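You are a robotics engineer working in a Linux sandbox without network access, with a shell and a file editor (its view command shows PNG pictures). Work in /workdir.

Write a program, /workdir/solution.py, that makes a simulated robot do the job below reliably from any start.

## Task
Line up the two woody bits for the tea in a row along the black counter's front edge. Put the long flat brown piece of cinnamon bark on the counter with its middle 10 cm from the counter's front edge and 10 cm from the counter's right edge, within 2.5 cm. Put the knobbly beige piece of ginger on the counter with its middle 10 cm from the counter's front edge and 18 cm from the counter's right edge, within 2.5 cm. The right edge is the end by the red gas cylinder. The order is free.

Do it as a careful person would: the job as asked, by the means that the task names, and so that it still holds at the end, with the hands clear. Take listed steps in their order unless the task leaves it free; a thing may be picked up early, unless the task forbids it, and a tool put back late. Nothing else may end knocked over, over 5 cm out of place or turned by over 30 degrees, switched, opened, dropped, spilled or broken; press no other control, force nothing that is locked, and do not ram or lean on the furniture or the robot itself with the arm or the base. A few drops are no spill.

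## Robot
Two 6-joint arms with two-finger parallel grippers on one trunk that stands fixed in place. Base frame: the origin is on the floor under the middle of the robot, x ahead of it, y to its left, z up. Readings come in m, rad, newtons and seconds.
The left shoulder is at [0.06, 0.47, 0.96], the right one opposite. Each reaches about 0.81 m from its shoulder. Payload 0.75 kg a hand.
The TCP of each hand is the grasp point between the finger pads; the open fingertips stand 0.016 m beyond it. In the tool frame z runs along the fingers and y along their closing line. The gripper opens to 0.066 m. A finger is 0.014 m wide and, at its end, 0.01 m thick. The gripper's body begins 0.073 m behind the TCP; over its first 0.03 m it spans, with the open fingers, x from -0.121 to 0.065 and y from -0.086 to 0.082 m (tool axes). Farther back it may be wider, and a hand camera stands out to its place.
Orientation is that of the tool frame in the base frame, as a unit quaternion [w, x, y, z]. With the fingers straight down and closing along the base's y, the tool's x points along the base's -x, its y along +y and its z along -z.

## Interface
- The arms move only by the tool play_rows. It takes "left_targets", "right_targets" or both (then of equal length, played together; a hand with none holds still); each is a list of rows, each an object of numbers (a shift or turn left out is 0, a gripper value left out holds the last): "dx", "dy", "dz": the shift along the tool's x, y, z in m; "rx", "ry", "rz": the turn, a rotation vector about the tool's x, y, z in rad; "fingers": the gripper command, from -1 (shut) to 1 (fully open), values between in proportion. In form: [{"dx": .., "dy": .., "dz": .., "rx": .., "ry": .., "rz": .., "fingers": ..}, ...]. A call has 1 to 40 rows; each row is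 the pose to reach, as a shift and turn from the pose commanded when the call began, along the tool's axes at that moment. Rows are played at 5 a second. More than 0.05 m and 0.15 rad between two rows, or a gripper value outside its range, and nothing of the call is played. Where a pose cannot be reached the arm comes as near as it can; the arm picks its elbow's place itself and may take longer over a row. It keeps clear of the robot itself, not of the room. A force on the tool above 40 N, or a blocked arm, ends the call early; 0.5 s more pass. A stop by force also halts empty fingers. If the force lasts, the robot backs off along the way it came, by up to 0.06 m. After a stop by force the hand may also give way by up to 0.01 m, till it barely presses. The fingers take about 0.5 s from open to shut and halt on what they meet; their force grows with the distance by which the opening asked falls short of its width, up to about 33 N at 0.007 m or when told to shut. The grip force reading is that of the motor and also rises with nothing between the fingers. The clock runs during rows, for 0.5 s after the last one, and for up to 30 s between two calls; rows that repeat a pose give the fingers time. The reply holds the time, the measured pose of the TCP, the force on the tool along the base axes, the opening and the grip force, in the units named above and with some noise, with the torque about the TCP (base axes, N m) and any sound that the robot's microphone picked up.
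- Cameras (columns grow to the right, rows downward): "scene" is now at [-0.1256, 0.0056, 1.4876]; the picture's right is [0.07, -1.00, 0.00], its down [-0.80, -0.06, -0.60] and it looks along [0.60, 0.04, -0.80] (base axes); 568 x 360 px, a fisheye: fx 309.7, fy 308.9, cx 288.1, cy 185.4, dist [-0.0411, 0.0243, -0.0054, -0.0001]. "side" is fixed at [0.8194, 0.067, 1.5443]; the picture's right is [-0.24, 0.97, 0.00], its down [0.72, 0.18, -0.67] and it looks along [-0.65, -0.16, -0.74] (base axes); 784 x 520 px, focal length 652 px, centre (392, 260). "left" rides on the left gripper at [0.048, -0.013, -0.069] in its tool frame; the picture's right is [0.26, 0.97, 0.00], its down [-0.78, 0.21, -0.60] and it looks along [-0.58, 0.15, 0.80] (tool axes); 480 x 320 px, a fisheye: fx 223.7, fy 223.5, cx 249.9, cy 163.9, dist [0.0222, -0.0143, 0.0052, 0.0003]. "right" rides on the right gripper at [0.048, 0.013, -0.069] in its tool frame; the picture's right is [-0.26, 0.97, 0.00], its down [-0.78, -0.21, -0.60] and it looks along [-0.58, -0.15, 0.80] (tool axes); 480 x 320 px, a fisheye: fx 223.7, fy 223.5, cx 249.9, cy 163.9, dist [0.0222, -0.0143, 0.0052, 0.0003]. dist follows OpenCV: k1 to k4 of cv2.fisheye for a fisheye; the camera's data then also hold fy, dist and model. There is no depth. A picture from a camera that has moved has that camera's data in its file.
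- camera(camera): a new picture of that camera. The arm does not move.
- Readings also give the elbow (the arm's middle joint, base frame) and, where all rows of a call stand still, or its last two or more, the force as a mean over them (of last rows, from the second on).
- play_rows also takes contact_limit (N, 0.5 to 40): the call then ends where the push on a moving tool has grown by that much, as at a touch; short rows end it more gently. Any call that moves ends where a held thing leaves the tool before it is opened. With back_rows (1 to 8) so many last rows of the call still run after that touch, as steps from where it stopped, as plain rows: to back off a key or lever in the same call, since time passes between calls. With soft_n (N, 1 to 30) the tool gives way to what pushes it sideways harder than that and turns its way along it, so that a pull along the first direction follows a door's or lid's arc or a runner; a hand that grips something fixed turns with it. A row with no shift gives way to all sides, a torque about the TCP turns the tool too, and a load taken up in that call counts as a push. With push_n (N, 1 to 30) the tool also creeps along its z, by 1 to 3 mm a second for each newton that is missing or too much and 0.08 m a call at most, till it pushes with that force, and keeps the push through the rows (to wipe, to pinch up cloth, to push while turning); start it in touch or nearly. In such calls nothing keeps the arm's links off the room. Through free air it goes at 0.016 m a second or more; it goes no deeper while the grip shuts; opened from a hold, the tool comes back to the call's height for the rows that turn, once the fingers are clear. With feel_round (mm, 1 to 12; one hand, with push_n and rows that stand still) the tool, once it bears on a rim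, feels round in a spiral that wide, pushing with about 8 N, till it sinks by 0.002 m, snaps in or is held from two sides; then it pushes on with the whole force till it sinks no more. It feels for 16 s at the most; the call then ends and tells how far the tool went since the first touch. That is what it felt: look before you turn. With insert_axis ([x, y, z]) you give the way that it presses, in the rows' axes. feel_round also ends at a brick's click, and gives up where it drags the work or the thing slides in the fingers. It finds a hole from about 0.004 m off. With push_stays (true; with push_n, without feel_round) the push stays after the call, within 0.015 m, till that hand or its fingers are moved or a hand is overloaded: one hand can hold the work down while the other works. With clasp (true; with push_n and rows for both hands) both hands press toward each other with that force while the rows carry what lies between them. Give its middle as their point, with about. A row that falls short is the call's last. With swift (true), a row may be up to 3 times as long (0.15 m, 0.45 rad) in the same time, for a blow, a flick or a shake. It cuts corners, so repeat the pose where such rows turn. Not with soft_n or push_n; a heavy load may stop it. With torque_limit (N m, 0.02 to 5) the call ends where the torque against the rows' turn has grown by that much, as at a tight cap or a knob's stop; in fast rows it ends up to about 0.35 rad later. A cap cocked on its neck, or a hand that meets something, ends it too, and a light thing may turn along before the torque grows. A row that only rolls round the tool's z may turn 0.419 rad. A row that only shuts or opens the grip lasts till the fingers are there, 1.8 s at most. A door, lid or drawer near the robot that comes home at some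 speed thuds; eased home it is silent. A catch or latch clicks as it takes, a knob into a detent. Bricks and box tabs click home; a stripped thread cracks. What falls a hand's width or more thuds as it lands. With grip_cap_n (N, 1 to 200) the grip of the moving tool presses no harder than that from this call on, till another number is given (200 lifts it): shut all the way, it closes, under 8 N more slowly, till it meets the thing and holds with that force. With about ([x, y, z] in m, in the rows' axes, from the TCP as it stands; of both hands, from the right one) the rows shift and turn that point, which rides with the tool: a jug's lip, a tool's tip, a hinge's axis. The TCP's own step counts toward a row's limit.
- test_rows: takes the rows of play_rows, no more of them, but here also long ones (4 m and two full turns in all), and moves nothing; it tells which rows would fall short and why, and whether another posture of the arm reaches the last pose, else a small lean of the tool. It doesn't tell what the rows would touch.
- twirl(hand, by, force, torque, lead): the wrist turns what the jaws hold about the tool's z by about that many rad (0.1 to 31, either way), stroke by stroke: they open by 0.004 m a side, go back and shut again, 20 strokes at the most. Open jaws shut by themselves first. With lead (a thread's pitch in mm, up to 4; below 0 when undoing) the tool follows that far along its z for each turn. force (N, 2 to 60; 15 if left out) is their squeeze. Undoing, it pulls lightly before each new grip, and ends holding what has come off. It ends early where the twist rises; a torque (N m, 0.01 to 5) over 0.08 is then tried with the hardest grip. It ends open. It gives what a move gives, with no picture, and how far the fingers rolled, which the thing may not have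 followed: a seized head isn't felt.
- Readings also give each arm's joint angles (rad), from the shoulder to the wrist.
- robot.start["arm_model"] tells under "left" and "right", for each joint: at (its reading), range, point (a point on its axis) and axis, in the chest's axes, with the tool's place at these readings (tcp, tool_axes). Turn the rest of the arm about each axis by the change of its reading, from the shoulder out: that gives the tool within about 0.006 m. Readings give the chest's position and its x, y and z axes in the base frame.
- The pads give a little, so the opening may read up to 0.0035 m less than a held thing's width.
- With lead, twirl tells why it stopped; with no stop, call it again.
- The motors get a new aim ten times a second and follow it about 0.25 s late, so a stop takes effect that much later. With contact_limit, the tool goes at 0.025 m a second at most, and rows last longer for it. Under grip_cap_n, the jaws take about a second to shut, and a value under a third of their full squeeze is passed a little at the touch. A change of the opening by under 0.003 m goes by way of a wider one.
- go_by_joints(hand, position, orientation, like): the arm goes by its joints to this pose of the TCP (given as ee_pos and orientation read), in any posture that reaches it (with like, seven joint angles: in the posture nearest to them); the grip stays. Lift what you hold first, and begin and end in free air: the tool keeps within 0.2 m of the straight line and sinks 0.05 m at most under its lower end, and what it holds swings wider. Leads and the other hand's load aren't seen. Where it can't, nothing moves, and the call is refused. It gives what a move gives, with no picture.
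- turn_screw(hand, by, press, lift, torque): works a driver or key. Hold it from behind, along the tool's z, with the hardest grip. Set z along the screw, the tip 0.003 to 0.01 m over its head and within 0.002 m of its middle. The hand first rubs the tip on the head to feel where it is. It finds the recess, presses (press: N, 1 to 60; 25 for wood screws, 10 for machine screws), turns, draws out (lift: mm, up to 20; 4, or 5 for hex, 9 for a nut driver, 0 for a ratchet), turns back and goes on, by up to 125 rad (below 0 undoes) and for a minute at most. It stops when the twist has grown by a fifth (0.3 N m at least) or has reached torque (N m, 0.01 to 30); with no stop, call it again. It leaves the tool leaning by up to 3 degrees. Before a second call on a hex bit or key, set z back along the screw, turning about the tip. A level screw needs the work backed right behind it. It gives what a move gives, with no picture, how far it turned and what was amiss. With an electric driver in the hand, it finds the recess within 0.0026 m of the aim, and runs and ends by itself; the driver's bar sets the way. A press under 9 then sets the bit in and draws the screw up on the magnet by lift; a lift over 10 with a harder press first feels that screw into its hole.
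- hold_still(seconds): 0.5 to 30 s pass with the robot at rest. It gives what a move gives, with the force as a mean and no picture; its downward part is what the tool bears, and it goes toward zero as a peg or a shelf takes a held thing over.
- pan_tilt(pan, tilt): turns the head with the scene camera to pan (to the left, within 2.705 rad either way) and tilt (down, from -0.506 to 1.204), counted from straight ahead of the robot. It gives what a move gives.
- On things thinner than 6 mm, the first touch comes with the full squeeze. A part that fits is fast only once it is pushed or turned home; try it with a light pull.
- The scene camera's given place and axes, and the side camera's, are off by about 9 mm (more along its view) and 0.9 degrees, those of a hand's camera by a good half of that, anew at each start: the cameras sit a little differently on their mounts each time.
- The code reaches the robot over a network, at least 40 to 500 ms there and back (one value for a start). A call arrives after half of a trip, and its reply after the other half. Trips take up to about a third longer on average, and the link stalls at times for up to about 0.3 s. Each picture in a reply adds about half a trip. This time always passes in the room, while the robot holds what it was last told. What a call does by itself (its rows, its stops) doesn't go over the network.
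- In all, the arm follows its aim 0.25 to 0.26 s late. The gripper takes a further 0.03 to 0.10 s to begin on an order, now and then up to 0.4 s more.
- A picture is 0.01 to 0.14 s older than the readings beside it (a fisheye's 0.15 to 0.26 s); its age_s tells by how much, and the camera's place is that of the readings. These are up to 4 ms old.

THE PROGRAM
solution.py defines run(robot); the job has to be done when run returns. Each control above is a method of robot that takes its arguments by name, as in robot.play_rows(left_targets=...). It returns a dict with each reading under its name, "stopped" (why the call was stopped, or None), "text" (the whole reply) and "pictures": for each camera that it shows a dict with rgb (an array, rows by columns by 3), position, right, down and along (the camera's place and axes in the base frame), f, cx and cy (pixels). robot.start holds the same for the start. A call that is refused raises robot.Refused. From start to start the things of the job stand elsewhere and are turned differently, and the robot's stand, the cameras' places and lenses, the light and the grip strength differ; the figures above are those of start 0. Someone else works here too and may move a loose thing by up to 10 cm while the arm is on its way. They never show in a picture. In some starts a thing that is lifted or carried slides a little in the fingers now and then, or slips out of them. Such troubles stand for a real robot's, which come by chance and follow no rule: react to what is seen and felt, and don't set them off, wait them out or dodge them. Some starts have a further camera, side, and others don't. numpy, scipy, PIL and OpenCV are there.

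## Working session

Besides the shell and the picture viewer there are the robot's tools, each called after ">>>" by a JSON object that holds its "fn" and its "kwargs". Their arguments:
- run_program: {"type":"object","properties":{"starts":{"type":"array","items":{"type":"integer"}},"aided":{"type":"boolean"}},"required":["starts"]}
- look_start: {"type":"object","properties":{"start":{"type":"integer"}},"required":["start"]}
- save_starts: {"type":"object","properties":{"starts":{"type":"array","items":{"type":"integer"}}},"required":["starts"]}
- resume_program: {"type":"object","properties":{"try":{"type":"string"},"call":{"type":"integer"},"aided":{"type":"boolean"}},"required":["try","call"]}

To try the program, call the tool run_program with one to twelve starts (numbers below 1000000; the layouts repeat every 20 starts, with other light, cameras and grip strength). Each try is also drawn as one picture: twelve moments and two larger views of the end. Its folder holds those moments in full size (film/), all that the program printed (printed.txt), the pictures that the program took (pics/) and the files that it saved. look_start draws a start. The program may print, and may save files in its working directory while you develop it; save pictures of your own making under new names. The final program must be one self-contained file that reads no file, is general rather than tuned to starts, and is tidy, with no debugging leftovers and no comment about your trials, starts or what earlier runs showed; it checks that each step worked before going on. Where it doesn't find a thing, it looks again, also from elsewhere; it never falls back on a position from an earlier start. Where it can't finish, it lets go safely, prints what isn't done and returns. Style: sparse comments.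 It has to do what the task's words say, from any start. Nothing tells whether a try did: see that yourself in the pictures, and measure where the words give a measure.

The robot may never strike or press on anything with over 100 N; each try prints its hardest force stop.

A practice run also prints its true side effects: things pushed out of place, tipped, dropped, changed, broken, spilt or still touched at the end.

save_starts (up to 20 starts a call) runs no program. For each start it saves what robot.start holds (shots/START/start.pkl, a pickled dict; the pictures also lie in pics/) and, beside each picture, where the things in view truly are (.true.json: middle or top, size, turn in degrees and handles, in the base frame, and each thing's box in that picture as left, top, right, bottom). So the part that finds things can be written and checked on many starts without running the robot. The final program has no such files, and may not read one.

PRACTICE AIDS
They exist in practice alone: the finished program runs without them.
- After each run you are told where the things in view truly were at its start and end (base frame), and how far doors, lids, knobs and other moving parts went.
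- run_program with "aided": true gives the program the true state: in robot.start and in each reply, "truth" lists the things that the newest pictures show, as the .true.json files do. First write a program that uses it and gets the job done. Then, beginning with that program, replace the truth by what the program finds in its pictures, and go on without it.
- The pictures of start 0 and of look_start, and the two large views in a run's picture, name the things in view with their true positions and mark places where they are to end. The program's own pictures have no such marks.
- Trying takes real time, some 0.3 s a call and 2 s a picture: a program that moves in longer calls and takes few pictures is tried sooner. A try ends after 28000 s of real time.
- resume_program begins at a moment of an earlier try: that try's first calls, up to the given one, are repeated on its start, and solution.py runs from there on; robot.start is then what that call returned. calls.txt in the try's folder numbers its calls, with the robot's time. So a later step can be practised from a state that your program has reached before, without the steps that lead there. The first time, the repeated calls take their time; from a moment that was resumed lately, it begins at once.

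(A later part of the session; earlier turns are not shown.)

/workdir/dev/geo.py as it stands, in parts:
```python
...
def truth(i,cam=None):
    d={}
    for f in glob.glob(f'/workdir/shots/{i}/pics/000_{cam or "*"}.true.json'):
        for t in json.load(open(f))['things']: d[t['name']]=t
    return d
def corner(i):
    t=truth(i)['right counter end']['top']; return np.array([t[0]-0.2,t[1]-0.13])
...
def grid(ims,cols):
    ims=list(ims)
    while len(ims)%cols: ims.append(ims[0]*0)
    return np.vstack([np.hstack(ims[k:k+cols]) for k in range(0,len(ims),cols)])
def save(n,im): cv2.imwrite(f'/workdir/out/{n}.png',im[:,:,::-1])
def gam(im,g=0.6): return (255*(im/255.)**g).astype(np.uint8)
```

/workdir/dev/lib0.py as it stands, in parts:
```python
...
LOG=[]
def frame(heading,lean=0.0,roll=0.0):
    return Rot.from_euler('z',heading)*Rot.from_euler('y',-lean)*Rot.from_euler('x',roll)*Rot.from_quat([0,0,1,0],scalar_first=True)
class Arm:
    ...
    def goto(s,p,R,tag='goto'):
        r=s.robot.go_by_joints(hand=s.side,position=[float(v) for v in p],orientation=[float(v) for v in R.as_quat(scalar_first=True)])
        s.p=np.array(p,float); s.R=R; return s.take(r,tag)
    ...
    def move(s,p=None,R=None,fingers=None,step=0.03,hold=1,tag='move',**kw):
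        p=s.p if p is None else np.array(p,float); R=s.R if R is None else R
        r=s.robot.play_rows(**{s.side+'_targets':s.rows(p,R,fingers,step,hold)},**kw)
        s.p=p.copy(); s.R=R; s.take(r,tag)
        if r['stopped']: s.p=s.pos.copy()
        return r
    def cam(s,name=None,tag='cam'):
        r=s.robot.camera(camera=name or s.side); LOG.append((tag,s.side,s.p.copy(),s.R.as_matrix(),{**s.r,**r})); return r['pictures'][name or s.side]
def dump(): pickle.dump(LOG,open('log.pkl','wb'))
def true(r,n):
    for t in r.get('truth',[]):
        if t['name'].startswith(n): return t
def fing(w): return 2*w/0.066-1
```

View /workdir/out/a4.png

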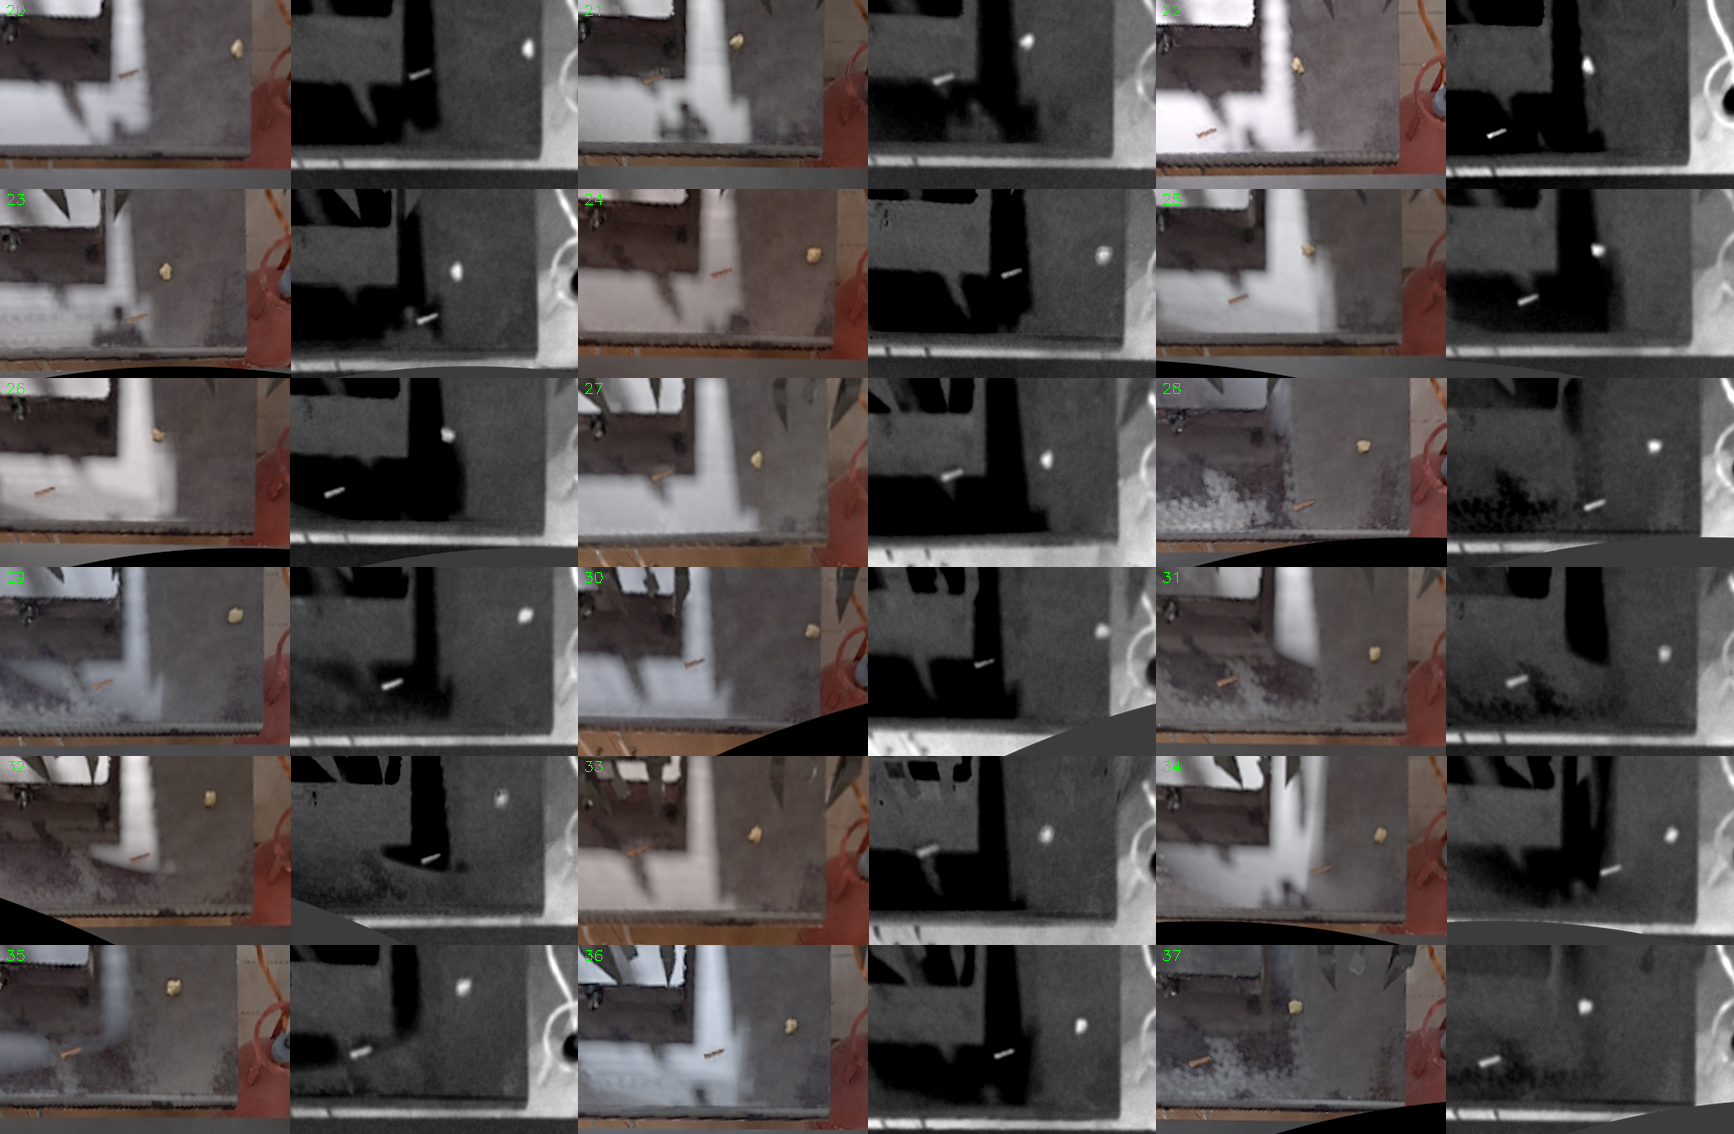

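```bash
cd /workdir/dev; cat > p1_head.py <<'E'
"""Line up the cinnamon bark and the ginger along the counter's front edge."""
from dataclasses import dataclass

import cv2
import numpy as np
from scipy import ndimage
from scipy.spatial.transform import Rotation

COUNTER_Z = 0.85
SLAB = 0.024          # depth of the counter's front face
TIP = 0.016           # fingertips beyond the TCP
JAWS = 0.066
UP = np.array([0.0, 0.0, 1.0])


@dataclass(frozen=True)
class Piece:
    name: str
    goal: tuple       # from the front edge, from the right edge
    size: tuple
    hue: tuple        # range of (G - B) / (R - B)


CINNAMON = Piece("cinnamon", (0.10, 0.10), (0.042, 0.009, 0.003), (0.1, 0.5))
GINGER = Piece("ginger", (0.10, 0.18), (0.027, 0.021, 0.014), (0.5, 0.95))
PIECES = (CINNAMON, GINGER)


class Trouble(Exception):
    """A step did not work."""
E
cat > p2_see.py <<'E'


# ---------------------------------------------------------------- seeing

class View:
    """A fisheye picture and its camera."""

    def __init__(self, picture):
        self.rgb = np.asarray(picture["rgb"], np.float32)
        self.origin = np.array(picture["position"], float)
        self.axes = np.array([picture["right"], picture["down"], picture["along"]], float)
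        self.focal = np.array([picture["f"], picture.get("fy", picture["f"])])
        self.centre = np.array([picture["cx"], picture["cy"]])
        self.dist = np.array(picture.get("dist", np.zeros(4)), float)

    def _stretch(self, angle):
        return 1 + sum(k * angle ** (2 * i + 2) for i, k in enumerate(self.dist))

    def project(self, points):
        local = (np.asarray(points) - self.origin) @ self.axes.T
        radius = np.hypot(local[..., 0], local[..., 1]) + 1e-12
        angle = np.arctan2(radius, local[..., 2])
        scale = angle * self._stretch(angle) / radius
        return self.centre + self.focal * local[..., :2] * scale[..., None]

    def ray(self, pixel):
        flat = (np.asarray(pixel, float) - self.centre) / self.focal
        radius = angle = np.linalg.norm(flat) + 1e-12
        for _ in range(8):
            angle = radius / self._stretch(angle)
        return np.append(np.sin(angle) * flat / radius, np.cos(angle)) @ self.axes


class Plan:
    """A view laid onto a level plane (rows along x, columns along y), white-balanced."""

    def __init__(self, view, low, high, z, step):
        self.step = step
        self.xy = np.stack(np.meshgrid(np.arange(low[0], high[0], step),
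                                       np.arange(low[1], high[1], step), indexing="ij"), -1)
        uv = view.project(np.dstack([self.xy, np.full(self.xy.shape[:2], z)])).astype(np.float32)
        rgb = cv2.remap(cv2.GaussianBlur(view.rgb, (0, 0), 0.6), uv[..., 0], uv[..., 1], cv2.INTER_LINEAR)
        size = np.array(view.rgb.shape[1::-1])
        self.seen = np.all((uv > 1) & (uv < size - 2), -1)
        self.rgb = rgb / self._cast(rgb[self.seen])
        self.warm = np.maximum(self.rgb[..., 0] - self.rgb[..., 2], 0)

    @staticmethod
    def _cast(colours):
        colours = colours[colours.min(1) > 8]
        if len(colours) < 100:
            return np.ones(3, np.float32)
        grey = colours.mean(1, keepdims=True)
        dark = grey[:, 0] <= np.percentile(grey, 60)
        return np.median((colours / grey)[dark], 0)


@dataclass
class Sighting:
    xy: np.ndarray
    yaw: float
    length: float
    width: float
    hue: float
    strength: float


def warm_spots(plan, region, reach=0.045):
    """Small spots that are redder than the stone around them."""
    warm = np.where(region & plan.seen, plan.warm, 0)
    side = int(reach / plan.step) | 1
    relief = warm - cv2.morphologyEx(warm, cv2.MORPH_OPEN, np.ones((side, side), np.uint8))
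    left = cv2.GaussianBlur(relief, (0, 0), 0.0015 / plan.step)
    rim = max(2, int(0.004 / plan.step))
    spots = []
    for _ in range(12):
        peak = np.unravel_index(left.argmax(), left.shape)
        level = left[peak]
        if level < 8:
            break
        mask = None
        for _ in range(3):
            labels = ndimage.label(relief > min(0.5 * level, 0.99 * relief[peak]))[0]
            mask = labels == labels[peak]
            level = np.percentile(relief[mask], 60)
        mask = ndimage.binary_fill_holes(mask)
        distance = cv2.distanceTransform((~mask).astype(np.uint8), cv2.DIST_L2, 3)
        fresh = left[mask].min() >= 0
        left[distance <= rim] = -1
        ring = (distance > rim) & (distance <= 2 * rim)
        if not fresh or mask.sum() < 8 or not ring.any() or not plan.seen[distance <= 2].all():
            continue
        points = plan.xy[mask]
        spread, axes = np.linalg.eigh(np.cov(points.T))
        red, green, blue = plan.rgb[mask].mean(0)
        spots.append(Sighting(points.mean(0), np.arctan2(axes[1, 1], axes[0, 1]),
                              np.sqrt(12 * spread[1]), np.sqrt(12 * max(spread[0], 0)),
                              (green - blue) / max(red - blue, 1),
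                              np.median(warm[mask]) - np.percentile(warm[ring], 80)))
    return spots


def strongest_line(edge, along, across, slopes):
    """The line across = offset + slope * along that gathers most of `edge` (along x across)."""
    rows = np.arange(len(along))
    step = across[1] - across[0]
    best = (-np.inf, 0.0, 0.0)
    for slope in slopes:
        columns = np.arange(len(across))[None] + (slope * (along - along.mean()) / step)[:, None]
        score = ndimage.map_coordinates(edge, [np.broadcast_to(rows[:, None], columns.shape), columns],
                                        order=1).mean(0)
        k = score.argmax()
        if score[k] > best[0]:
            best = (score[k], across[k] - slope * along.mean(), slope)
    return best


class Counter:
    """The counter's front right corner, from its outline against the cabinet and the cylinder."""

    def __init__(self, view):
        plan = Plan(view, (0.08, -0.40), (0.62, 0.45), COUNTER_Z, 0.001)
        xs, ys = plan.xy[:, 0, 0], plan.xy[0, :, 1]
        redness = np.minimum(plan.warm / (plan.rgb.mean(-1) + 15), 0.6)
        inside = ndimage.minimum_filter(plan.seen, 15)
        to_front, to_right = (-ndimage.gaussian_filter(redness, 2.5, order=order) * inside
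                              for order in ((1, 0), (0, 1)))

        span, depth = (ys > -0.10) & (ys < 0.35), xs < 0.42
        firm, front, slope = strongest_line(to_front[depth][:, span].T[::3], ys[span][::3], xs[depth],
                                            np.arange(-0.2, 0.2, 0.004))
        start = front - 0.2 * slope
        span, depth = (xs > start + 0.02) & (xs < start + 0.2), ys < 0.1
        firm_too, right, lean = strongest_line(to_right[span][:, depth][::2], xs[span][::2], ys[depth],
                                               np.arange(-0.03, 0.031, 0.005) - slope)
        self.firmness = (firm, firm_too)
        if min(firm, firm_too) < 0.008:
            raise Trouble("the counter's edges are not to be seen")
        # What shows against the cabinet is the lower edge of the slab's face.
        front += (front - view.origin[0]) * SLAB / (view.origin[2] - COUNTER_Z)
        self.corner = np.linalg.solve([[1, -slope], [-lean, 1]], [front, right])
        turn = -np.arctan(slope)
        self.axes = np.array([[np.cos(turn), np.sin(turn)], [-np.sin(turn), np.cos(turn)]])

    def inward(self, xy):
        """Distances from the front edge and from the right edge."""
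        return (np.asarray(xy) - self.corner) @ self.axes.T

    def point(self, inward):
        return self.corner + np.asarray(inward) @ self.axes
E
cat > a5.py <<'E'
from geo import *
import time
exec(open('p1_head.py').read()+open('p2_see.py').read())
np.set_printoptions(precision=1,suppress=True,linewidth=200)
E=[];S={'c':[],'g':[]};F=[]
for i in range(60):
    s=start(i); v=View(s['pictures']['scene']); c=corner(i); T=truth(i)
    t0=time.time()
    try: C=Counter(v)
    except Trouble as e: print(i,e); continue
    plan=Plan(v,C.corner-0.02,C.corner+[0.42,0.62],0.854,0.0015)
    sp=warm_spots(plan,C.inward(plan.xy).min(-1)>0.004)
    dt=time.time()-t0; F.append(C.firmness)
    e=[]
    for n in ['cinnamon bark piece','ginger piece']:
        tr=np.array(T[n]['centre'][:2])-c
        k=min(sp,key=lambda s:np.linalg.norm(C.inward(s.xy)-tr)); sp=[q for q in sp if q is not k]
        e+=list((C.inward(k.xy)-tr)*1e3); S[n[0]].append([k.length*1e3,k.width*1e3,k.hue*100,k.strength,(np.degrees(k.yaw)-T[n]['yaw']+90)%180-90])
    E.append(e+list((C.corner-c)*1e3))
    if np.abs(e).max()>10: print(i,np.array(e))
    for k in sp:
        if k.length<0.06 and i<30: print('   other',i,C.inward(k.xy)*1e3,np.array([k.length*1e3,k.width*1e3,k.hue*100,k.strength]))
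E=np.array(E);print(dt,E.mean(0),E.std(0),np.min(F,0)*1e3)
for k in S: print(k,np.percentile(S[k],[0,5,50,95,100],axis=0))
E
python3 a5.py
```

```text
Traceback (most recent call last):
  File "/workdir/dev/a5.py", line 17, in <module>
    k=min(sp,key=lambda s:np.linalg.norm(C.inward(s.xy)-tr)); sp=[q for q in sp if q is not k]
ValueError: min() iterable argument is empty
```

```bash
cd /workdir/dev; python3 - <<'E'
s=open('a5.py').read()
s=s.replace("    e=[]\n","    e=[]\n    if len(sp)<2: print(i,'few',C.corner*1e3,c*1e3,sp); continue\n")
open('a5.py','w').write(s)
E
python3 a5.py 2>&1 | cut -c1-250 | tail -60
```

```text
4 few [ 201.8 -147. ] [ 200. -150.] [Sighting(xy=array([ 0.4, -0.1]), yaw=np.float64(2.265963333023591), length=np.float64(0.026374181642015115), width=np.float64(0.021407242606919036), hue=np.float32(0.811094), strength=np.float32(15.899427))]
5 [-3.2 10.9  3.5  4.7]
7 [-3.2 11.   4.8  7.4]
10 [-8.9 13.6  3.1  0.2]
   other 11 [390.1 241.4] [47.7 22.4 16.1  2.8]
   other 12 [412.1 118.1] [53.6 15.2 21.   5.1]
   other 12 [378.6 237.6] [28.4 26.1 21.9  6.7]
17 [-23.6   1.4  -8.7  10.5]
   other 19 [385.2 232.6] [26.3 18.9 14.6  5. ]
20 [-0.7 11.2 10.7  2.3]
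   other 24 [409.8 164.1] [34.9 14.  20.1  3.9]
27 [-12.5  -6.6  -4.6  -1.6]
   other 29 [414.7 106.2] [33.5 11.9 21.2  2.9]
30 [  64.9 -232.6  201.2  169.6]
41 the counter's edges are not to be seen
42 [-11.   -1.8 -14.   -6.9]
45 [-5.6 11.4  2.6  3.9]
46 the counter's edges are not to be seen
55 [-5.3 12.2  4.1  3.4]
0.7018845081329346 [-4.1 -1.1  3.5  4.5  1.7  2.1] [ 9.9 31.3 26.8 22.2 11.9 11.1] [ 8.9 29.9]
c [[ 15.1   5.5  36.2   6.6 -11.1]
 [ 29.7   6.   37.9   8.1  -2.7]
 [ 37.6  10.4  44.   13.7  -0.2]
 [ 41.7  15.1  53.5  20.6   1.9]
 [ 42.9  25.8  82.3  23.7   2.8]]
g [[ 18.5  14.5  -4.8   3.  -38.6]
 [ 20.5  16.1  78.   11.5 -25.3]
 [ 27.1  20.1  83.4  18.3   0.8]
 [ 31.4  25.1  89.4  28.9  47.3]
 [141.3  26.7  92.   31.   79.1]]
```

```bash
cd /workdir/dev; cat > a6.py <<'E'
from geo import *
import sys
exec(open('p1_head.py').read()+open('p2_see.py').read())
ims=[]
for i in map(int,sys.argv[1:]):
    s=start(i); v=View(s['pictures']['scene'])
    plan=Plan(v,(0.12,-0.3),(0.62,0.45),0.85,0.0018)
    a=gam(np.clip(plan.rgb,0,255)); w=np.dstack([np.clip(plan.warm*6,0,255).astype(np.uint8)]*3)
    try:
        C=Counter(v)
        px=lambda q:tuple(int(k) for k in ((C.point(q)-(0.12,-0.3))/0.0018)[::-1])
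        cv2.line(a,px((0,0)),px((0,0.6)),(0,255,0)); cv2.line(a,px((0,0)),px((0.3,0)),(0,255,0))
    except Trouble: pass
    a=np.hstack([a[::-1,::-1],w[::-1,::-1]]).copy(); cv2.putText(a,str(i),(5,15),0,0.5,(0,255,0),1); ims.append(a)
save('a6',grid(ims,2))
E
python3 a6.py 4 17 27 30 42 10
```

```text
(no output)
```

View /workdir/out/a6.png

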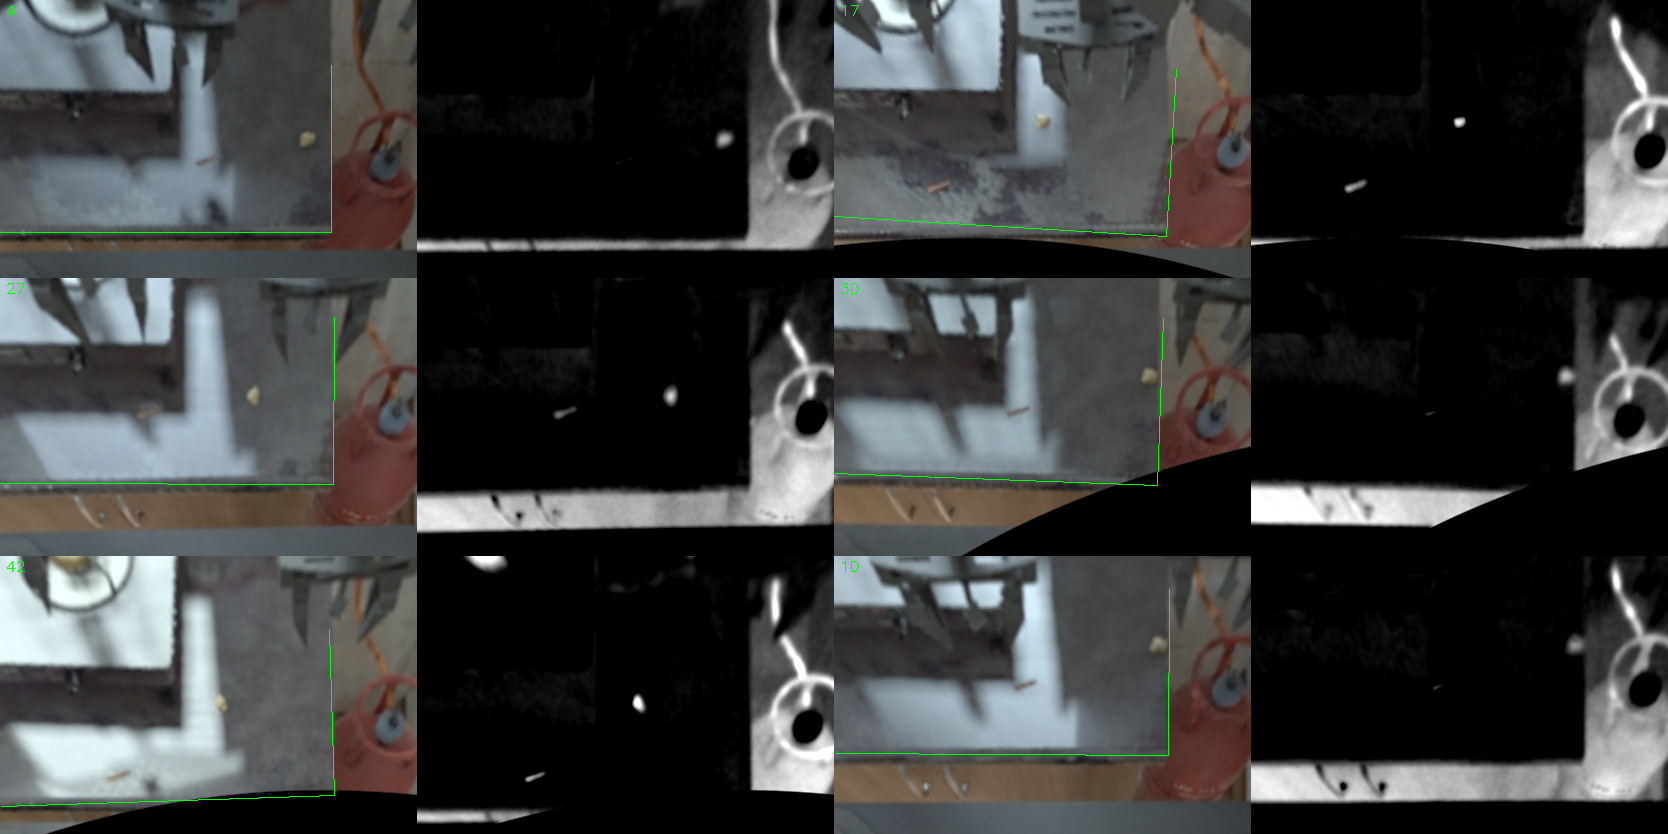

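```bash
cd /workdir/dev; python3 - <<'E'
s=open('p2_see.py').read()
a=s.index('        self.rgb = rgb / self._cast'); b=s.index('@dataclass\nclass Sighting')
s=s[:a]+'''        self.grey = rgb.mean(-1)
        self.tint = rgb[..., :2] - rgb[..., 2:]

    def own_tint(self, region):
        """R - B and G - B, less what the stone and its glare have at the same brightness."""
        grey, tint = self.grey[region][::5], self.tint[region][::5]
        basis = np.column_stack([np.ones_like(grey), grey])
        miss = tint - np.median(tint, 0)
        for softness in (20, 12, 8, 6, 6):
            weighted = basis.T / (1 + (miss ** 2).sum(1) / softness ** 2) ** 2
            fit = np.linalg.solve(weighted @ basis + np.diag([1e-3, 30 * weighted[0].sum()]), weighted @ tint)
            miss = tint - basis @ fit
        return self.tint - fit[0] - self.grey[..., None] * fit[1]


'''+s[b:]
s=s.replace(", white-balanced.",".")
s=s.replace("    warm = np.where(region & plan.seen, plan.warm, 0)\n","""    region = region & plan.seen
    if region.sum() < 500:
        return []
    tint = plan.own_tint(region)
    warm = np.where(region, np.maximum(tint[..., 0], 0), 0).astype(np.float32)
""")
s=s.replace("red, green, blue = plan.rgb[mask].mean(0)","red, green = tint[mask].mean(0)").replace("(green - blue) / max(red - blue, 1)","green / max(red, 1)")
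s=s.replace("np.minimum(plan.warm / (plan.rgb.mean(-1) + 15), 0.6)","np.clip(plan.tint[..., 0] / (plan.grey + 15), 0, 0.9)")
open('p2_see.py','w').write(s)
s=open('a5.py').read()
s=s.replace("    t0=time.time()\n","    t0=time.time()\n    if v.project(np.array([[c[0]-0.03,c[1],0.85],[c[0]-0.03,0.1,0.85],[c[0]-0.03,0.3,0.85]]))[:,1].max()>355: continue\n")
open('a5.py','w').write(s)
E
sed -i 's/SLAB = 0.024/SLAB = 0.018/' p1_head.py; python3 a5.py 2>&1 | cut -c1-250 | tail -60
```

```text
   other 0 [393.7 504.1] [55.4 15.6 67.3  2.2]
   other 0 [397.4 427. ] [40.5 16.3 71.8  1.3]
   other 1 [404.8 510.8] [55.9 24.6 52.7  9.8]
   other 1 [401.6 444.5] [57.6 21.5 54.4  6.4]
   other 2 [409.  389.1] [17.5 10.9 72.9  3.6]
   other 3 [405.8 531.3] [29.3 15.7 64.2  5.8]
   other 3 [403.3 437.1] [42.1 24.3 65.2  8.2]
   other 5 [404.  512.4] [54.3 19.2 69.7 14. ]
   other 5 [405.6 452.1] [39.7 18.8 70.9 11.2]
   other 6 [407.8 536. ] [40.2 16.4 75.2  8.8]
7 [ 0.6 11.4  9.1  7.7]
   other 8 [409.4 104.5] [46.1 16.6 19.1  4.5]
   other 8 [251.1 508.1] [35.  16.5  4.6  3. ]
   other 9 [398.6 478. ] [30.2 23.5 65.4 10.9]
   other 9 [407.8 431.5] [12.3  9.  65.9  6.7]
   other 10 [406.1 496.3] [25.6 15.4 70.4  4.5]
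   other 12 [383.3 238.7] [30.4 27.7 27.6  6.4]
   other 12 [413.2 119.7] [52.5 12.9 26.   4.4]
   other 12 [262.  508.1] [27.1 13.1  9.6  3.8]
   other 15 [323.3 252.9] [32.1 27.1 83.6  5.9]
   other 15 [414.6 546.5] [16.   8.4 80.5  7. ]
   other 15 [  6.2 612.9] [14.3  2.6 70.4  8. ]
   other 18 [414.8 476.9] [28.2 10.2 83.2  6.9]
19 [ 4.2  7.9 11.7  2.5]
   other 19 [389.3 231.7] [32.2 20.2 17.8  3.8]
20 [ 5.6  7.6 15.6  3.6]
   other 20 [402.1 521.9] [42.9 15.1 96.1 12.1]
   other 20 [407.8 442.4] [24.7 11.9 80.3 10.5]
   other 21 [399.1 463.3] [27.9 19.6 85.5  6.1]
   other 21 [400.8 543.6] [23.9 11.8 84.8  5.1]
   other 27 [376.6 478.4] [38.7 27.8 77.6 12.2]
   other 27 [386.4 422.7] [34.3 28.7 76.1 10.8]
   other 27 [400.4 395.7] [13.7 10.1 84.   6. ]
   other 29 [403.  507.4] [57.1 21.7 63.5 29.5]
   other 29 [407.6 417.5] [25.9 23.8 66.5 19.5]
   other 29 [416.5 391.6] [11.1  8.2 65.5 16.9]
   other 29 [246.6 506.7] [33.4 17.4  9.   2.8]
0.8084678649902344 [-0.7  3.2  5.3  2.5 -2.8  1.5] [ 2.7  4.4  4.   2.2 11.7 11.6] [29.9 35.2]
c [[37.5 11.2 28.7 10.7 -2.7]
 [38.2 11.9 31.7 11.9 -1.6]
 [40.4 12.6 35.9 16.4 -0.1]
 [42.3 14.4 40.8 25.   1.3]
 [43.3 15.1 42.8 26.2  1.7]]
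g [[ 20.1  16.7  54.6  20.6 -22.3]
 [ 22.6  17.6  58.5  21.6 -21.7]
 [ 26.1  19.4  62.5  28.8   0.4]
 [ 28.8  22.4  65.1  36.9  31.9]
 [ 29.3  24.3  68.1  39.   35.7]]
```

```bash
cd /workdir; cat > dev/e4.py <<'E'
import io,contextlib
def tip(A): return A.pos+A.rot.apply([0,0,0.016])
def touch(A):
    A.move(A.p-[0,0,0.02],step=0.002,contact_limit=4,tag='touch')
    A.p[:2]=A.xy
def run(robot):
    L=Arm(robot,'left'); R=Arm(robot,'right')
    c=true(robot.start,'cinn')
    out=[]
    with contextlib.redirect_stdout(open('detail.txt','w')):
        for A,y in [(R,-0.33),(L,0.36)]:
            A.goto([0.40,y,1.12],frame(0,np.radians(55))); A.move(fingers=-1,hold=3); A.cam(tag='shut')
        robot.pan_tilt(pan=0.05,tilt=0.9); L.cam('scene','scene')
        p=np.array(c['centre']); h=np.radians(c['yaw']); F=frame(h)
        T=lambda z: np.array([p[0],p[1],z])-F.apply([0,0,0.016])
        L.goto(T(1.0),F)
        for z in (0.97,0.92,0.87):
            L.move(T(z),fingers=fing(0.03),hold=2); L.cam(tag='look')
        L.xy=L.p[:2].copy(); touch(L); out.append(f"touch z {tip(L)[2]:.4f} F {L.force} {L.r['stopped']}")
        L.move(hold=2,tag='rest');L.move(L.p-[0,0,0.001],hold=2,tag='press'); out.append(f"z {tip(L)[2]:.4f} F {L.force}")
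        L.move(fingers=-1,hold=6,tag='close',grip_cap_n=7); w=L.width; L.cam(tag='held')
        L.move(T(0.885),step=0.01,tag='lift'); L.cam(tag='held'); c1=true(LOG[-1][4],'cinn')
        out.append(f"w {w} {L.width} tip {tip(L)} piece {c1['centre']} {c1['yaw']} {c1['tilt']}")
        p=np.array([0.27 if true(robot.start,'right counter')['top'][0]<0.42 else 0.32,min(p[1],0.17),0])
        L.goto(T(0.885),F); L.move(T(0.865),step=0.01); L.xy=L.p[:2].copy(); touch(L);out.append(f"place z {tip(L)[2]:.4f} F {L.force}")
        L.move(fingers=fing(0.025),hold=2); L.move(T(0.90),step=0.015); L.cam(tag='after')
        p=p+0.05*np.array([np.cos(h),np.sin(h),0])*(1 if p[1]>0.08 else -1)
        zs=[]
        for roll in (8,-8):
            F=frame(h,0,np.radians(roll)); L.goto(T(0.89),F); L.move(T(0.868),fingers=1,step=0.01); L.xy=L.p[:2].copy(); touch(L)
            L.move(L.p-[0,0,0.001],hold=2)
            zs.append((tip(L)[2],np.degrees((frame(h).inv()*L.rot).as_rotvec()[0]))); L.move(T(0.89))
        out.append(f"{np.array(zs).ravel()} touch roll {np.degrees((zs[0][0]-zs[1][0])/0.07)+(zs[0][1]+zs[1][1])/2:.1f}")
    print('\n'.join(out))
    dump()
E
cat dev/lib0.py dev/e4.py > solution.py
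```

```text
(no output)
```

>>> {"fn": "run_program", "kwargs": {"starts": [1,7,13,24,31,30], "aided": true}}

```text
start 1: the program ran to its end; ended at 50 s after 38 calls; force stops 0; side effects: none; picture: runs/009_start1/film.png
truly, at the start (base frame, m): cinnamon bark piece middle [0.339, 0.185, 0.852], turned -70.0 degrees; right counter end top [0.4, -0.02, 0.85], turned -90.0 degrees; ginger piece middle [0.411, 0.021, 0.857], turned 129.0 degrees; right burner knob middle [0.387, 0.297, 0.906], turned to 0.0 degrees (shut 0.0, open 165.0); right pan support middle [0.565, 0.279, 0.953], turned -92.0 degrees; gas stove middle [0.559, 0.406, 0.906], turned -92.0 degrees; left burner knob middle [0.395, 0.566, 0.906], turned to 0.0 degrees (shut 0.0, open 165.0); left pan support middle [0.573, 0.549, 0.953], turned -92.0 degrees; gas hose middle [0.679, -0.189, 0.743]
truly, at the end (base frame, m): cinnamon bark piece middle [0.339, 0.185, 0.852], turned -70.0 degrees; right counter end top [0.4, -0.02, 0.85], turned -90.0 degrees; ginger piece middle [0.411, 0.021, 0.857], turned 129.0 degrees; right burner knob middle [0.387, 0.297, 0.906], turned to 0.0 degrees (shut 0.0, open 165.0); right pan support middle [0.565, 0.279, 0.953], turned -92.0 degrees; gas stove middle [0.559, 0.406, 0.906], turned -92.0 degrees; right pantry cupboard door middle [0.269, 0.102, 0.457], turned to 0.0 degrees (shut 0.0, open 108.0)
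truly, parts that move: right burner knob turns from 0 (shut) to 165 (open) degrees: 0 at the start, 0 to 0 on the way, 0 at the end; left burner knob turns from 0 (shut) to 165 (open) degrees: 0 at the start, 0 to 0 on the way, 0 at the end; right pantry cupboard door turns from 0 (shut) to 108 (open) degrees: 0 at the start, 0 to 0 on the way, 0 at the end
touch z 0.8542 F [-0.2 -1.1  1.2] stopped in row 11 (left hand): the force on the tool changed by as much as was asked; the commanded pose now lies on the row's line, as far along as the tool got
z 0.8544 F [-0.3 -1.   1.7]
w 0.0005 0.0005 tip [0.3361 0.1888 0.8728] piece [0.339, 0.185, 0.852] -70.0 0
place z 0.8498 F [-1.9  1.3  1.3]
[ 0.8559 -7.9197  0.8557  7.8878] touch roll 0.1

start 7: the program ran to its end; ended at 50 s after 38 calls; force stops 0; side effects: none; picture: runs/009_start7/film.png
truly, at the start (base frame, m): cinnamon bark piece middle [0.386, 0.191, 0.852], turned -70.0 degrees; right counter end top [0.45, -0.02, 0.85], turned -90.0 degrees; ginger piece middle [0.409, -0.005, 0.857], turned -11.0 degrees; right burner knob middle [0.437, 0.297, 0.906], turned to 0.0 degrees (shut 0.0, open 165.0); right pan support middle [0.615, 0.279, 0.953], turned -92.0 degrees; gas stove middle [0.609, 0.406, 0.906], turned -92.0 degrees; left burner knob middle [0.445, 0.567, 0.906], turned to 0.0 degrees (shut 0.0, open 165.0)
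truly, at the end (base frame, m): cinnamon bark piece middle [0.386, 0.191, 0.852], turned -70.0 degrees; right counter end top [0.45, -0.02, 0.85], turned -90.0 degrees; ginger piece middle [0.409, -0.005, 0.857], turned -11.0 degrees; right burner knob middle [0.437, 0.297, 0.906], turned to 0.0 degrees (shut 0.0, open 165.0); right pan support middle [0.615, 0.279, 0.953], turned -92.0 degrees; gas stove middle [0.609, 0.406, 0.906], turned -92.0 degrees; right pantry cupboard door middle [0.319, 0.102, 0.457], turned to 0.0 degrees (shut 0.0, open 108.0)
truly, parts that move: right burner knob turns from 0 (shut) to 165 (open) degrees: 0 at the start, 0 to 0 on the way, 0 at the end; left burner knob turns from 0 (shut) to 165 (open) degrees: 0 at the start, 0 to 0 on the way, 0 at the end; right pantry cupboard door turns from 0 (shut) to 108 (open) degrees: 0 at the start, 0 to 0 on the way, 0 at the end
touch z 0.8577 F [ 5.3 -7.1  4.5] stopped in row 10 (left hand): the force on the tool changed by as much as was asked; the commanded pose now lies on the row's line, as far along as the tool got
z 0.8578 F [ 5.9 -4.5  3.2]
w 0.001 0.001 tip [0.3819 0.1944 0.8713] piece [0.386, 0.191, 0.852] -70.0 0
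place z 0.8486 F [-2.4  1.9  0.7]
[ 0.853  -7.6784  0.8548  7.9272] touch roll -1.3

start 13: the program ran to its end; ended at 56 s after 38 calls; force stops 0; side effects: none; picture: runs/009_start13/film.png
truly, at the start (base frame, m): cinnamon bark piece middle [0.382, 0.177, 0.852], turned -70.0 degrees; right counter end top [0.45, -0.07, 0.85], turned -90.0 degrees; ginger piece middle [0.411, -0.058, 0.857], turned 151.0 degrees; right burner knob middle [0.437, 0.247, 0.906], turned to 0.0 degrees (shut 0.0, open 165.0); right pan support middle [0.615, 0.229, 0.953], turned -92.0 degrees; gas stove middle [0.609, 0.356, 0.906], turned -92.0 degrees; left burner knob middle [0.445, 0.517, 0.906], turned to 0.0 degrees (shut 0.0, open 165.0)
truly, at the end (base frame, m): cinnamon bark piece middle [0.316, 0.169, 0.852], turned -72.0 degrees; right counter end top [0.45, -0.07, 0.85], turned -90.0 degrees; ginger piece middle [0.411, -0.058, 0.857], turned 151.0 degrees; right burner knob middle [0.437, 0.247, 0.906], turned to 0.0 degrees (shut 0.0, open 165.0); right pan support middle [0.615, 0.229, 0.953], turned -92.0 degrees; gas stove middle [0.609, 0.356, 0.906], turned -92.0 degrees; right pantry cupboard door middle [0.319, 0.052, 0.457], turned to 0.0 degrees (shut 0.0, open 108.0)
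truly, parts that move: right burner knob turns from 0 (shut) to 165 (open) degrees: 0 at the start, 0 to 0 on the way, 0 at the end; left burner knob turns from 0 (shut) to 165 (open) degrees: 0 at the start, 0 to 0 on the way, 0 at the end; right pantry cupboard door turns from 0 (shut) to 108 (open) degrees: 0 at the start, 0 to 0 on the way, 0 at the end
touch z 0.8518 F [ 6.  -6.6  2.9] stopped in row 12 (left hand): the force on the tool changed by as much as was asked; the commanded pose now lies on the row's line, as far along as the tool got
z 0.8519 F [ 2.3 -2.8  3.1]
w 0.0063 0.0063 tip [0.3777 0.1811 0.8726] piece [0.377, 0.18, 0.873] -71.0 7
place z 0.8516 F [ 0.1 -1.1 -0.9]
[ 0.8575 -7.8077  0.8567  8.4159] touch roll 0.9

start 24: the program ran to its end; ended at 47 s after 38 calls; force stops 0; side effects: none; picture: runs/009_start24/film.png
truly, at the start (base frame, m): cinnamon bark piece middle [0.333, 0.077, 0.852], turned -70.0 degrees; right counter end top [0.4, -0.02, 0.85], turned -90.0 degrees; ginger piece middle [0.369, -0.104, 0.857], turned -69.0 degrees; right burner knob middle [0.387, 0.297, 0.906], turned to 0.0 degrees (shut 0.0, open 165.0); right pan support middle [0.565, 0.279, 0.953], turned -92.0 degrees; gas stove middle [0.559, 0.406, 0.906], turned -92.0 degrees; gas hose middle [0.679, -0.189, 0.743]
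truly, at the end (base frame, m): cinnamon bark piece middle [0.34, 0.079, 0.852], turned -79.0 degrees; right counter end top [0.4, -0.02, 0.85], turned -90.0 degrees; ginger piece middle [0.369, -0.104, 0.857], turned -69.0 degrees; right burner knob middle [0.387, 0.297, 0.906], turned to 0.0 degrees (shut 0.0, open 165.0); right pan support middle [0.565, 0.279, 0.953], turned -92.0 degrees; gas stove middle [0.559, 0.406, 0.906], turned -92.0 degrees; right pantry cupboard door middle [0.269, 0.102, 0.457], turned to 0.0 degrees (shut 0.0, open 108.0)
truly, parts that move: right burner knob turns from 0 (shut) to 165 (open) degrees: 0 at the start, 0 to 0 on the way, 0 at the end; left burner knob turns from 0 (shut) to 165 (open) degrees: 0 at the start, 0 to 0 on the way, 0 at the end; right pantry cupboard door turns from 0 (shut) to 108 (open) degrees: 0 at the start, 0 to 0 on the way, 0 at the end
touch z 0.8540 F [ 0.1 -1.8  0.1] stopped in row 10 (left hand): the force on the tool changed by as much as was asked; the commanded pose now lies on the row's line, as far along as the tool got
z 0.8540 F [-3.1  4.  -0.5]
w 0.0003 0.0002 tip [0.3285 0.0833 0.8716] piece [0.34, 0.079, 0.852] -79.0 0
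place z 0.8521 F [ 3.6 -5.9  1.6]
[ 0.8579 -7.7211  0.8557  7.903 ] touch roll 2.0

start 31: the program ran to its end; ended at 48 s after 38 calls; force stops 0; side effects: none; picture: runs/009_start31/film.png
truly, at the start (base frame, m): cinnamon bark piece middle [0.294, 0.211, 0.852], turned -70.0 degrees; right counter end top [0.4, -0.02, 0.85], turned -90.0 degrees; ginger piece middle [0.349, -0.084, 0.857], turned -173.0 degrees; right burner knob middle [0.387, 0.297, 0.906], turned to 0.0 degrees (shut 0.0, open 165.0); right pan support middle [0.565, 0.279, 0.953], turned -92.0 degrees; gas stove middle [0.559, 0.406, 0.906], turned -92.0 degrees; left burner knob middle [0.395, 0.567, 0.906], turned to 0.0 degrees (shut 0.0, open 165.0); gas hose middle [0.679, -0.188, 0.743]
truly, at the end (base frame, m): cinnamon bark piece middle [0.265, 0.169, 0.852], turned -59.0 degrees; right counter end top [0.4, -0.02, 0.85], turned -90.0 degrees; ginger piece middle [0.349, -0.084, 0.857], turned -173.0 degrees; right burner knob middle [0.387, 0.297, 0.906], turned to 0.0 degrees (shut 0.0, open 165.0); right pan support middle [0.565, 0.279, 0.953], turned -92.0 degrees; gas stove middle [0.559, 0.406, 0.906], turned -92.0 degrees; right pantry cupboard door middle [0.269, 0.102, 0.457], turned to 0.0 degrees (shut 0.0, open 108.0)
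truly, parts that move: right burner knob turns from 0 (shut) to 165 (open) degrees: 0 at the start, 0 to 0 on the way, 0 at the end; left burner knob turns from 0 (shut) to 165 (open) degrees: 0 at the start, 0 to 0 on the way, 0 at the end; right pantry cupboard door turns from 0 (shut) to 108 (open) degrees: 0 at the start, 0 to 0 on the way, 0 at the end
touch z 0.8510 F [ 1.2 -2.8  1.2] stopped in row 12 (left hand): the force on the tool changed by as much as was asked; the commanded pose now lies on the row's line, as far along as the tool got
z 0.8511 F [-1.1  0.6  2.2]
w 0.0061 0.0061 tip [0.2917 0.2139 0.8766] piece [0.287, 0.211, 0.877] -60.0 1
place z 0.8511 F [-1.3  2.7 -1.8]
[ 0.8567 -7.7822  0.8573  8.2595] touch roll -0.2

start 30: the program ran to its end; ended at 47 s after 38 calls; force stops 0; side effects: none; picture: runs/009_start30/film.png
truly, at the start (base frame, m): cinnamon bark piece middle [0.376, 0.103, 0.852], turned -70.0 degrees; right counter end top [0.45, -0.02, 0.85], turned -90.0 degrees; ginger piece middle [0.442, -0.132, 0.857], turned -88.0 degrees; right burner knob middle [0.437, 0.297, 0.906], turned to 0.0 degrees (shut 0.0, open 165.0); right pan support middle [0.615, 0.279, 0.953], turned -92.0 degrees; gas stove middle [0.609, 0.406, 0.906], turned -92.0 degrees
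truly, at the end (base frame, m): cinnamon bark piece middle [0.324, 0.103, 0.852], turned -68.0 degrees; right counter end top [0.45, -0.02, 0.85], turned -90.0 degrees; ginger piece middle [0.442, -0.132, 0.857], turned -88.0 degrees; right burner knob middle [0.437, 0.297, 0.906], turned to 0.0 degrees (shut 0.0, open 165.0); right pan support middle [0.615, 0.279, 0.953], turned -92.0 degrees; right pantry cupboard door middle [0.319, 0.102, 0.457], turned to 0.0 degrees (shut 0.0, open 108.0); gas stove middle [0.609, 0.406, 0.906], turned -92.0 degrees
truly, parts that move: right burner knob turns from 0 (shut) to 165 (open) degrees: 0 at the start, 0 to 0 on the way, 0 at the end; left burner knob turns from 0 (shut) to 165 (open) degrees: 0 at the start, 0 to 0 on the way, 0 at the end; right pantry cupboard door turns from 0 (shut) to 108 (open) degrees: 0 at the start, 0 to 0 on the way, 0 at the end
touch z 0.8535 F [-6.5  8.9 -2.1] stopped in row 11 (left hand): the force on the tool changed by as much as was asked; the commanded pose now lies on the row's line, as far along as the tool got
z 0.8535 F [-5.4  4.7  0.2]
w 0.0075 0.0075 tip [0.3722 0.1085 0.871 ] piece [0.376, 0.106, 0.87] -67.0 4
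place z 0.8528 F [-3.8  7.2 -2.1]
[ 0.8593 -7.5129  0.8577  8.1258] touch roll 1.7
```

```bash
cd /workdir/dev; cat > a7.py <<'E'
from geo import *
from scipy.optimize import least_squares
exec(open('p1_head.py').read()+open('p2_see.py').read())
np.set_printoptions(precision=1,suppress=True,linewidth=200)
def pose(r,side):
    R=Rotation.from_quat(r[side+'_orientation'],scalar_first=True); return np.array(r[side+'_ee_pos'])+R.apply([0,0,TIP]),R
def apex(v,tip,R):
    guess=v.project(tip); out=v.project(tip+R.apply([0,0,0.005]))-guess; out/=np.linalg.norm(out)
    grey=cv2.GaussianBlur(v.rgb.mean(-1),(0,0),0.8)
    uv=np.dstack(np.meshgrid(np.arange(grey.shape[1]),np.arange(grey.shape[0])))-guess
    near=np.linalg.norm(uv,axis=-1)<50
    wall=np.median(grey[near&(uv@out>10)]); fin=np.percentile(grey[near],5)
    dark=ndimage.binary_opening(near&(grey<(wall+fin)/2),np.ones((2,2)))
    lab=ndimage.label(dark)[0]; m=lab==np.bincount(lab[dark]).argmax()
    pts=uv[m]; h=pts@out
    top=pts[h>h.max()-1.5].mean(0)
    return guess+top,wall,fin
ims=[]
for d in sorted(glob.glob('/workdir/runs/009*')):
    L=pickle.load(open(d+'/log.pkl','rb')); shift={}; looks=[]
    i=int(d.split('start')[1]); T=truth(i)['cinnamon bark piece']; P=np.array(T['centre'])
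    for tag,side,p,R,r in L:
        if tag=='shut':
            v=View(r['pictures'][side]); tip,R=pose(r,side); a,wall,fin=apex(v,tip,R)
            ray=v.ray(a); off=tip-v.origin; shift[side]=R.inv().apply(off-ray*np.linalg.norm(off))
            im=v.rgb.astype(np.uint8).copy(); cv2.circle(im,tuple(int(round(k)) for k in a),2,(0,255,0)); ims.append(im[60:200,170:330])
        if tag=='look':
            v=View(r['pictures'][side]); tip,R=pose(r,side); v.origin=v.origin+R.apply(shift[side])
            plan=Plan(v,P[:2]-0.08,P[:2]+0.08,0.853,0.0006)
            sp=warm_spots(plan,plan.seen); k=min(sp,key=lambda s:np.linalg.norm(s.xy-P[:2]))
            looks.append((tip,v.origin,np.append(k.xy,0.853),R,k))
    print(d[-10:],'shift',shift['left']*1e3,shift['right']*1e3)
    for tip,o,q,R,k in looks: print('    ',(q-P)[:2]*1e3,np.array([k.length*1e3,k.width*1e3,k.hue*100,k.strength,np.degrees(k.yaw)%180-180]))
    def res(x,ls):
        D=Rotation.from_rotvec([x[2],x[3],0]); out=[]
        for tip,o,q,R,k in ls:
            o2=tip+D.apply(o-tip); ray=D.apply(q-o); out+=list((o2+ray*(0.853-o2[2])/ray[2])[:2]-x[:2])
        return np.array(out)*1e3
    for ls in ([looks[0],looks[2]],looks[1:]):
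        x=least_squares(res,[*P[:2],0,0],args=(ls,)).x
        R=looks[2][3]; print('    true-read tilt (tool axes)',np.degrees(R.inv().apply([x[2],x[3],0]))[:2],'pos',(x[:2]-P[:2])*1e3,end='')
    print()
save('a7',grid(ims,6))
E
python3 a7.py
```

```text
009_start1 shift [-5.3  2.  -3. ] [-7.7  3.1 -3.4]
     [0.9 1.1] [ 41.6   8.2  36.   48.3 -72.4]
     [ 2.1 -0.4] [ 42.1   8.2  36.2  38.5 -72.4]
     [ 3.2 -1.3] [ 41.8   8.2  35.6  38.6 -72.4]
    true-read tilt (tool axes) [-0.8 -1.7] pos [ 3.6 -1.7]    true-read tilt (tool axes) [-0.9 -1.4] pos [ 3.6 -1.6]
09_start13 shift [-6.  -1.4 -2.9] [-12.1  -2.   -6. ]
     [-5.  -2.4] [ 40.2   7.9  35.8  58.4 -69.7]
     [-1.9 -1. ] [ 40.9   7.8  35.7  56.1 -69.5]
     [1.  0.2] [ 40.5   7.8  35.5  41.4 -69. ]
    true-read tilt (tool axes) [-3.8  0.2] pos [2.1 0.7]    true-read tilt (tool axes) [-3.7  0.1] pos [2.  0.6]
09_start24 shift [-10.2  -2.3  -4.6] [-7.5  1.2 -3.6]
     [-21.6 -13.5] [ 44.5   8.5  33.2  60.7 -65.9]
     [-14.7  -9.9] [ 45.4   8.8  33.1  59.7 -64.7]
     [-7.3 -6.8] [ 48.3   9.2  34.1  44.3 -63.6]
    true-read tilt (tool axes) [-9.   0.9] pos [-5.4 -5.2]    true-read tilt (tool axes) [-9.3  0.5] pos [-5.4 -5.3]
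09_start30 shift [-5.8  1.1 -3.1] [-5.4 -0.6 -2.9]
     [ -4.6 -12.3] [ 40.5   7.8  36.9  55.9 -72.8]
     [-3.  -9.4] [ 40.2   7.7  37.3  60.6 -72.1]
     [-1.3 -6.6] [ 40.6   7.7  37.5  42.1 -72. ]
    true-read tilt (tool axes) [-2.9  2.4] pos [-1.  -5.8]    true-read tilt (tool axes) [-2.9  2.3] pos [-1.  -5.8]
09_start31 shift [-6.5  1.1 -3.4] [-1.8 -0.2 -1. ]
     [7.9 5.1] [ 41.5   8.2  36.   70.2 -80.7]
     [7.6 2.4] [ 42.1   8.3  36.2  69.5 -81.4]
     [ 7.4 -1.2] [ 43.    8.5  34.9  52.9 -82. ]
    true-read tilt (tool axes) [ 1.5 -3.3] pos [ 7.3 -2.2]    true-read tilt (tool axes) [ 1.6 -3.8] pos [ 7.4 -2.3]
009_start7 shift [-7.2 -2.7 -3.2] [-2.2 -2.7 -1.5]
     [12.7  1.5] [ 39.6   8.   34.8  51.1 -75. ]
     [ 8.8 -1.8] [ 39.6   7.8  35.   47.5 -75.5]
     [ 4.1 -4.6] [ 39.4   7.7  34.9  42.4 -76.6]
    true-read tilt (tool axes) [ 5.9 -1.7] pos [ 2.7 -5.8]    true-read tilt (tool axes) [ 6.1 -1.3] pos [ 2.5 -5.6]
```

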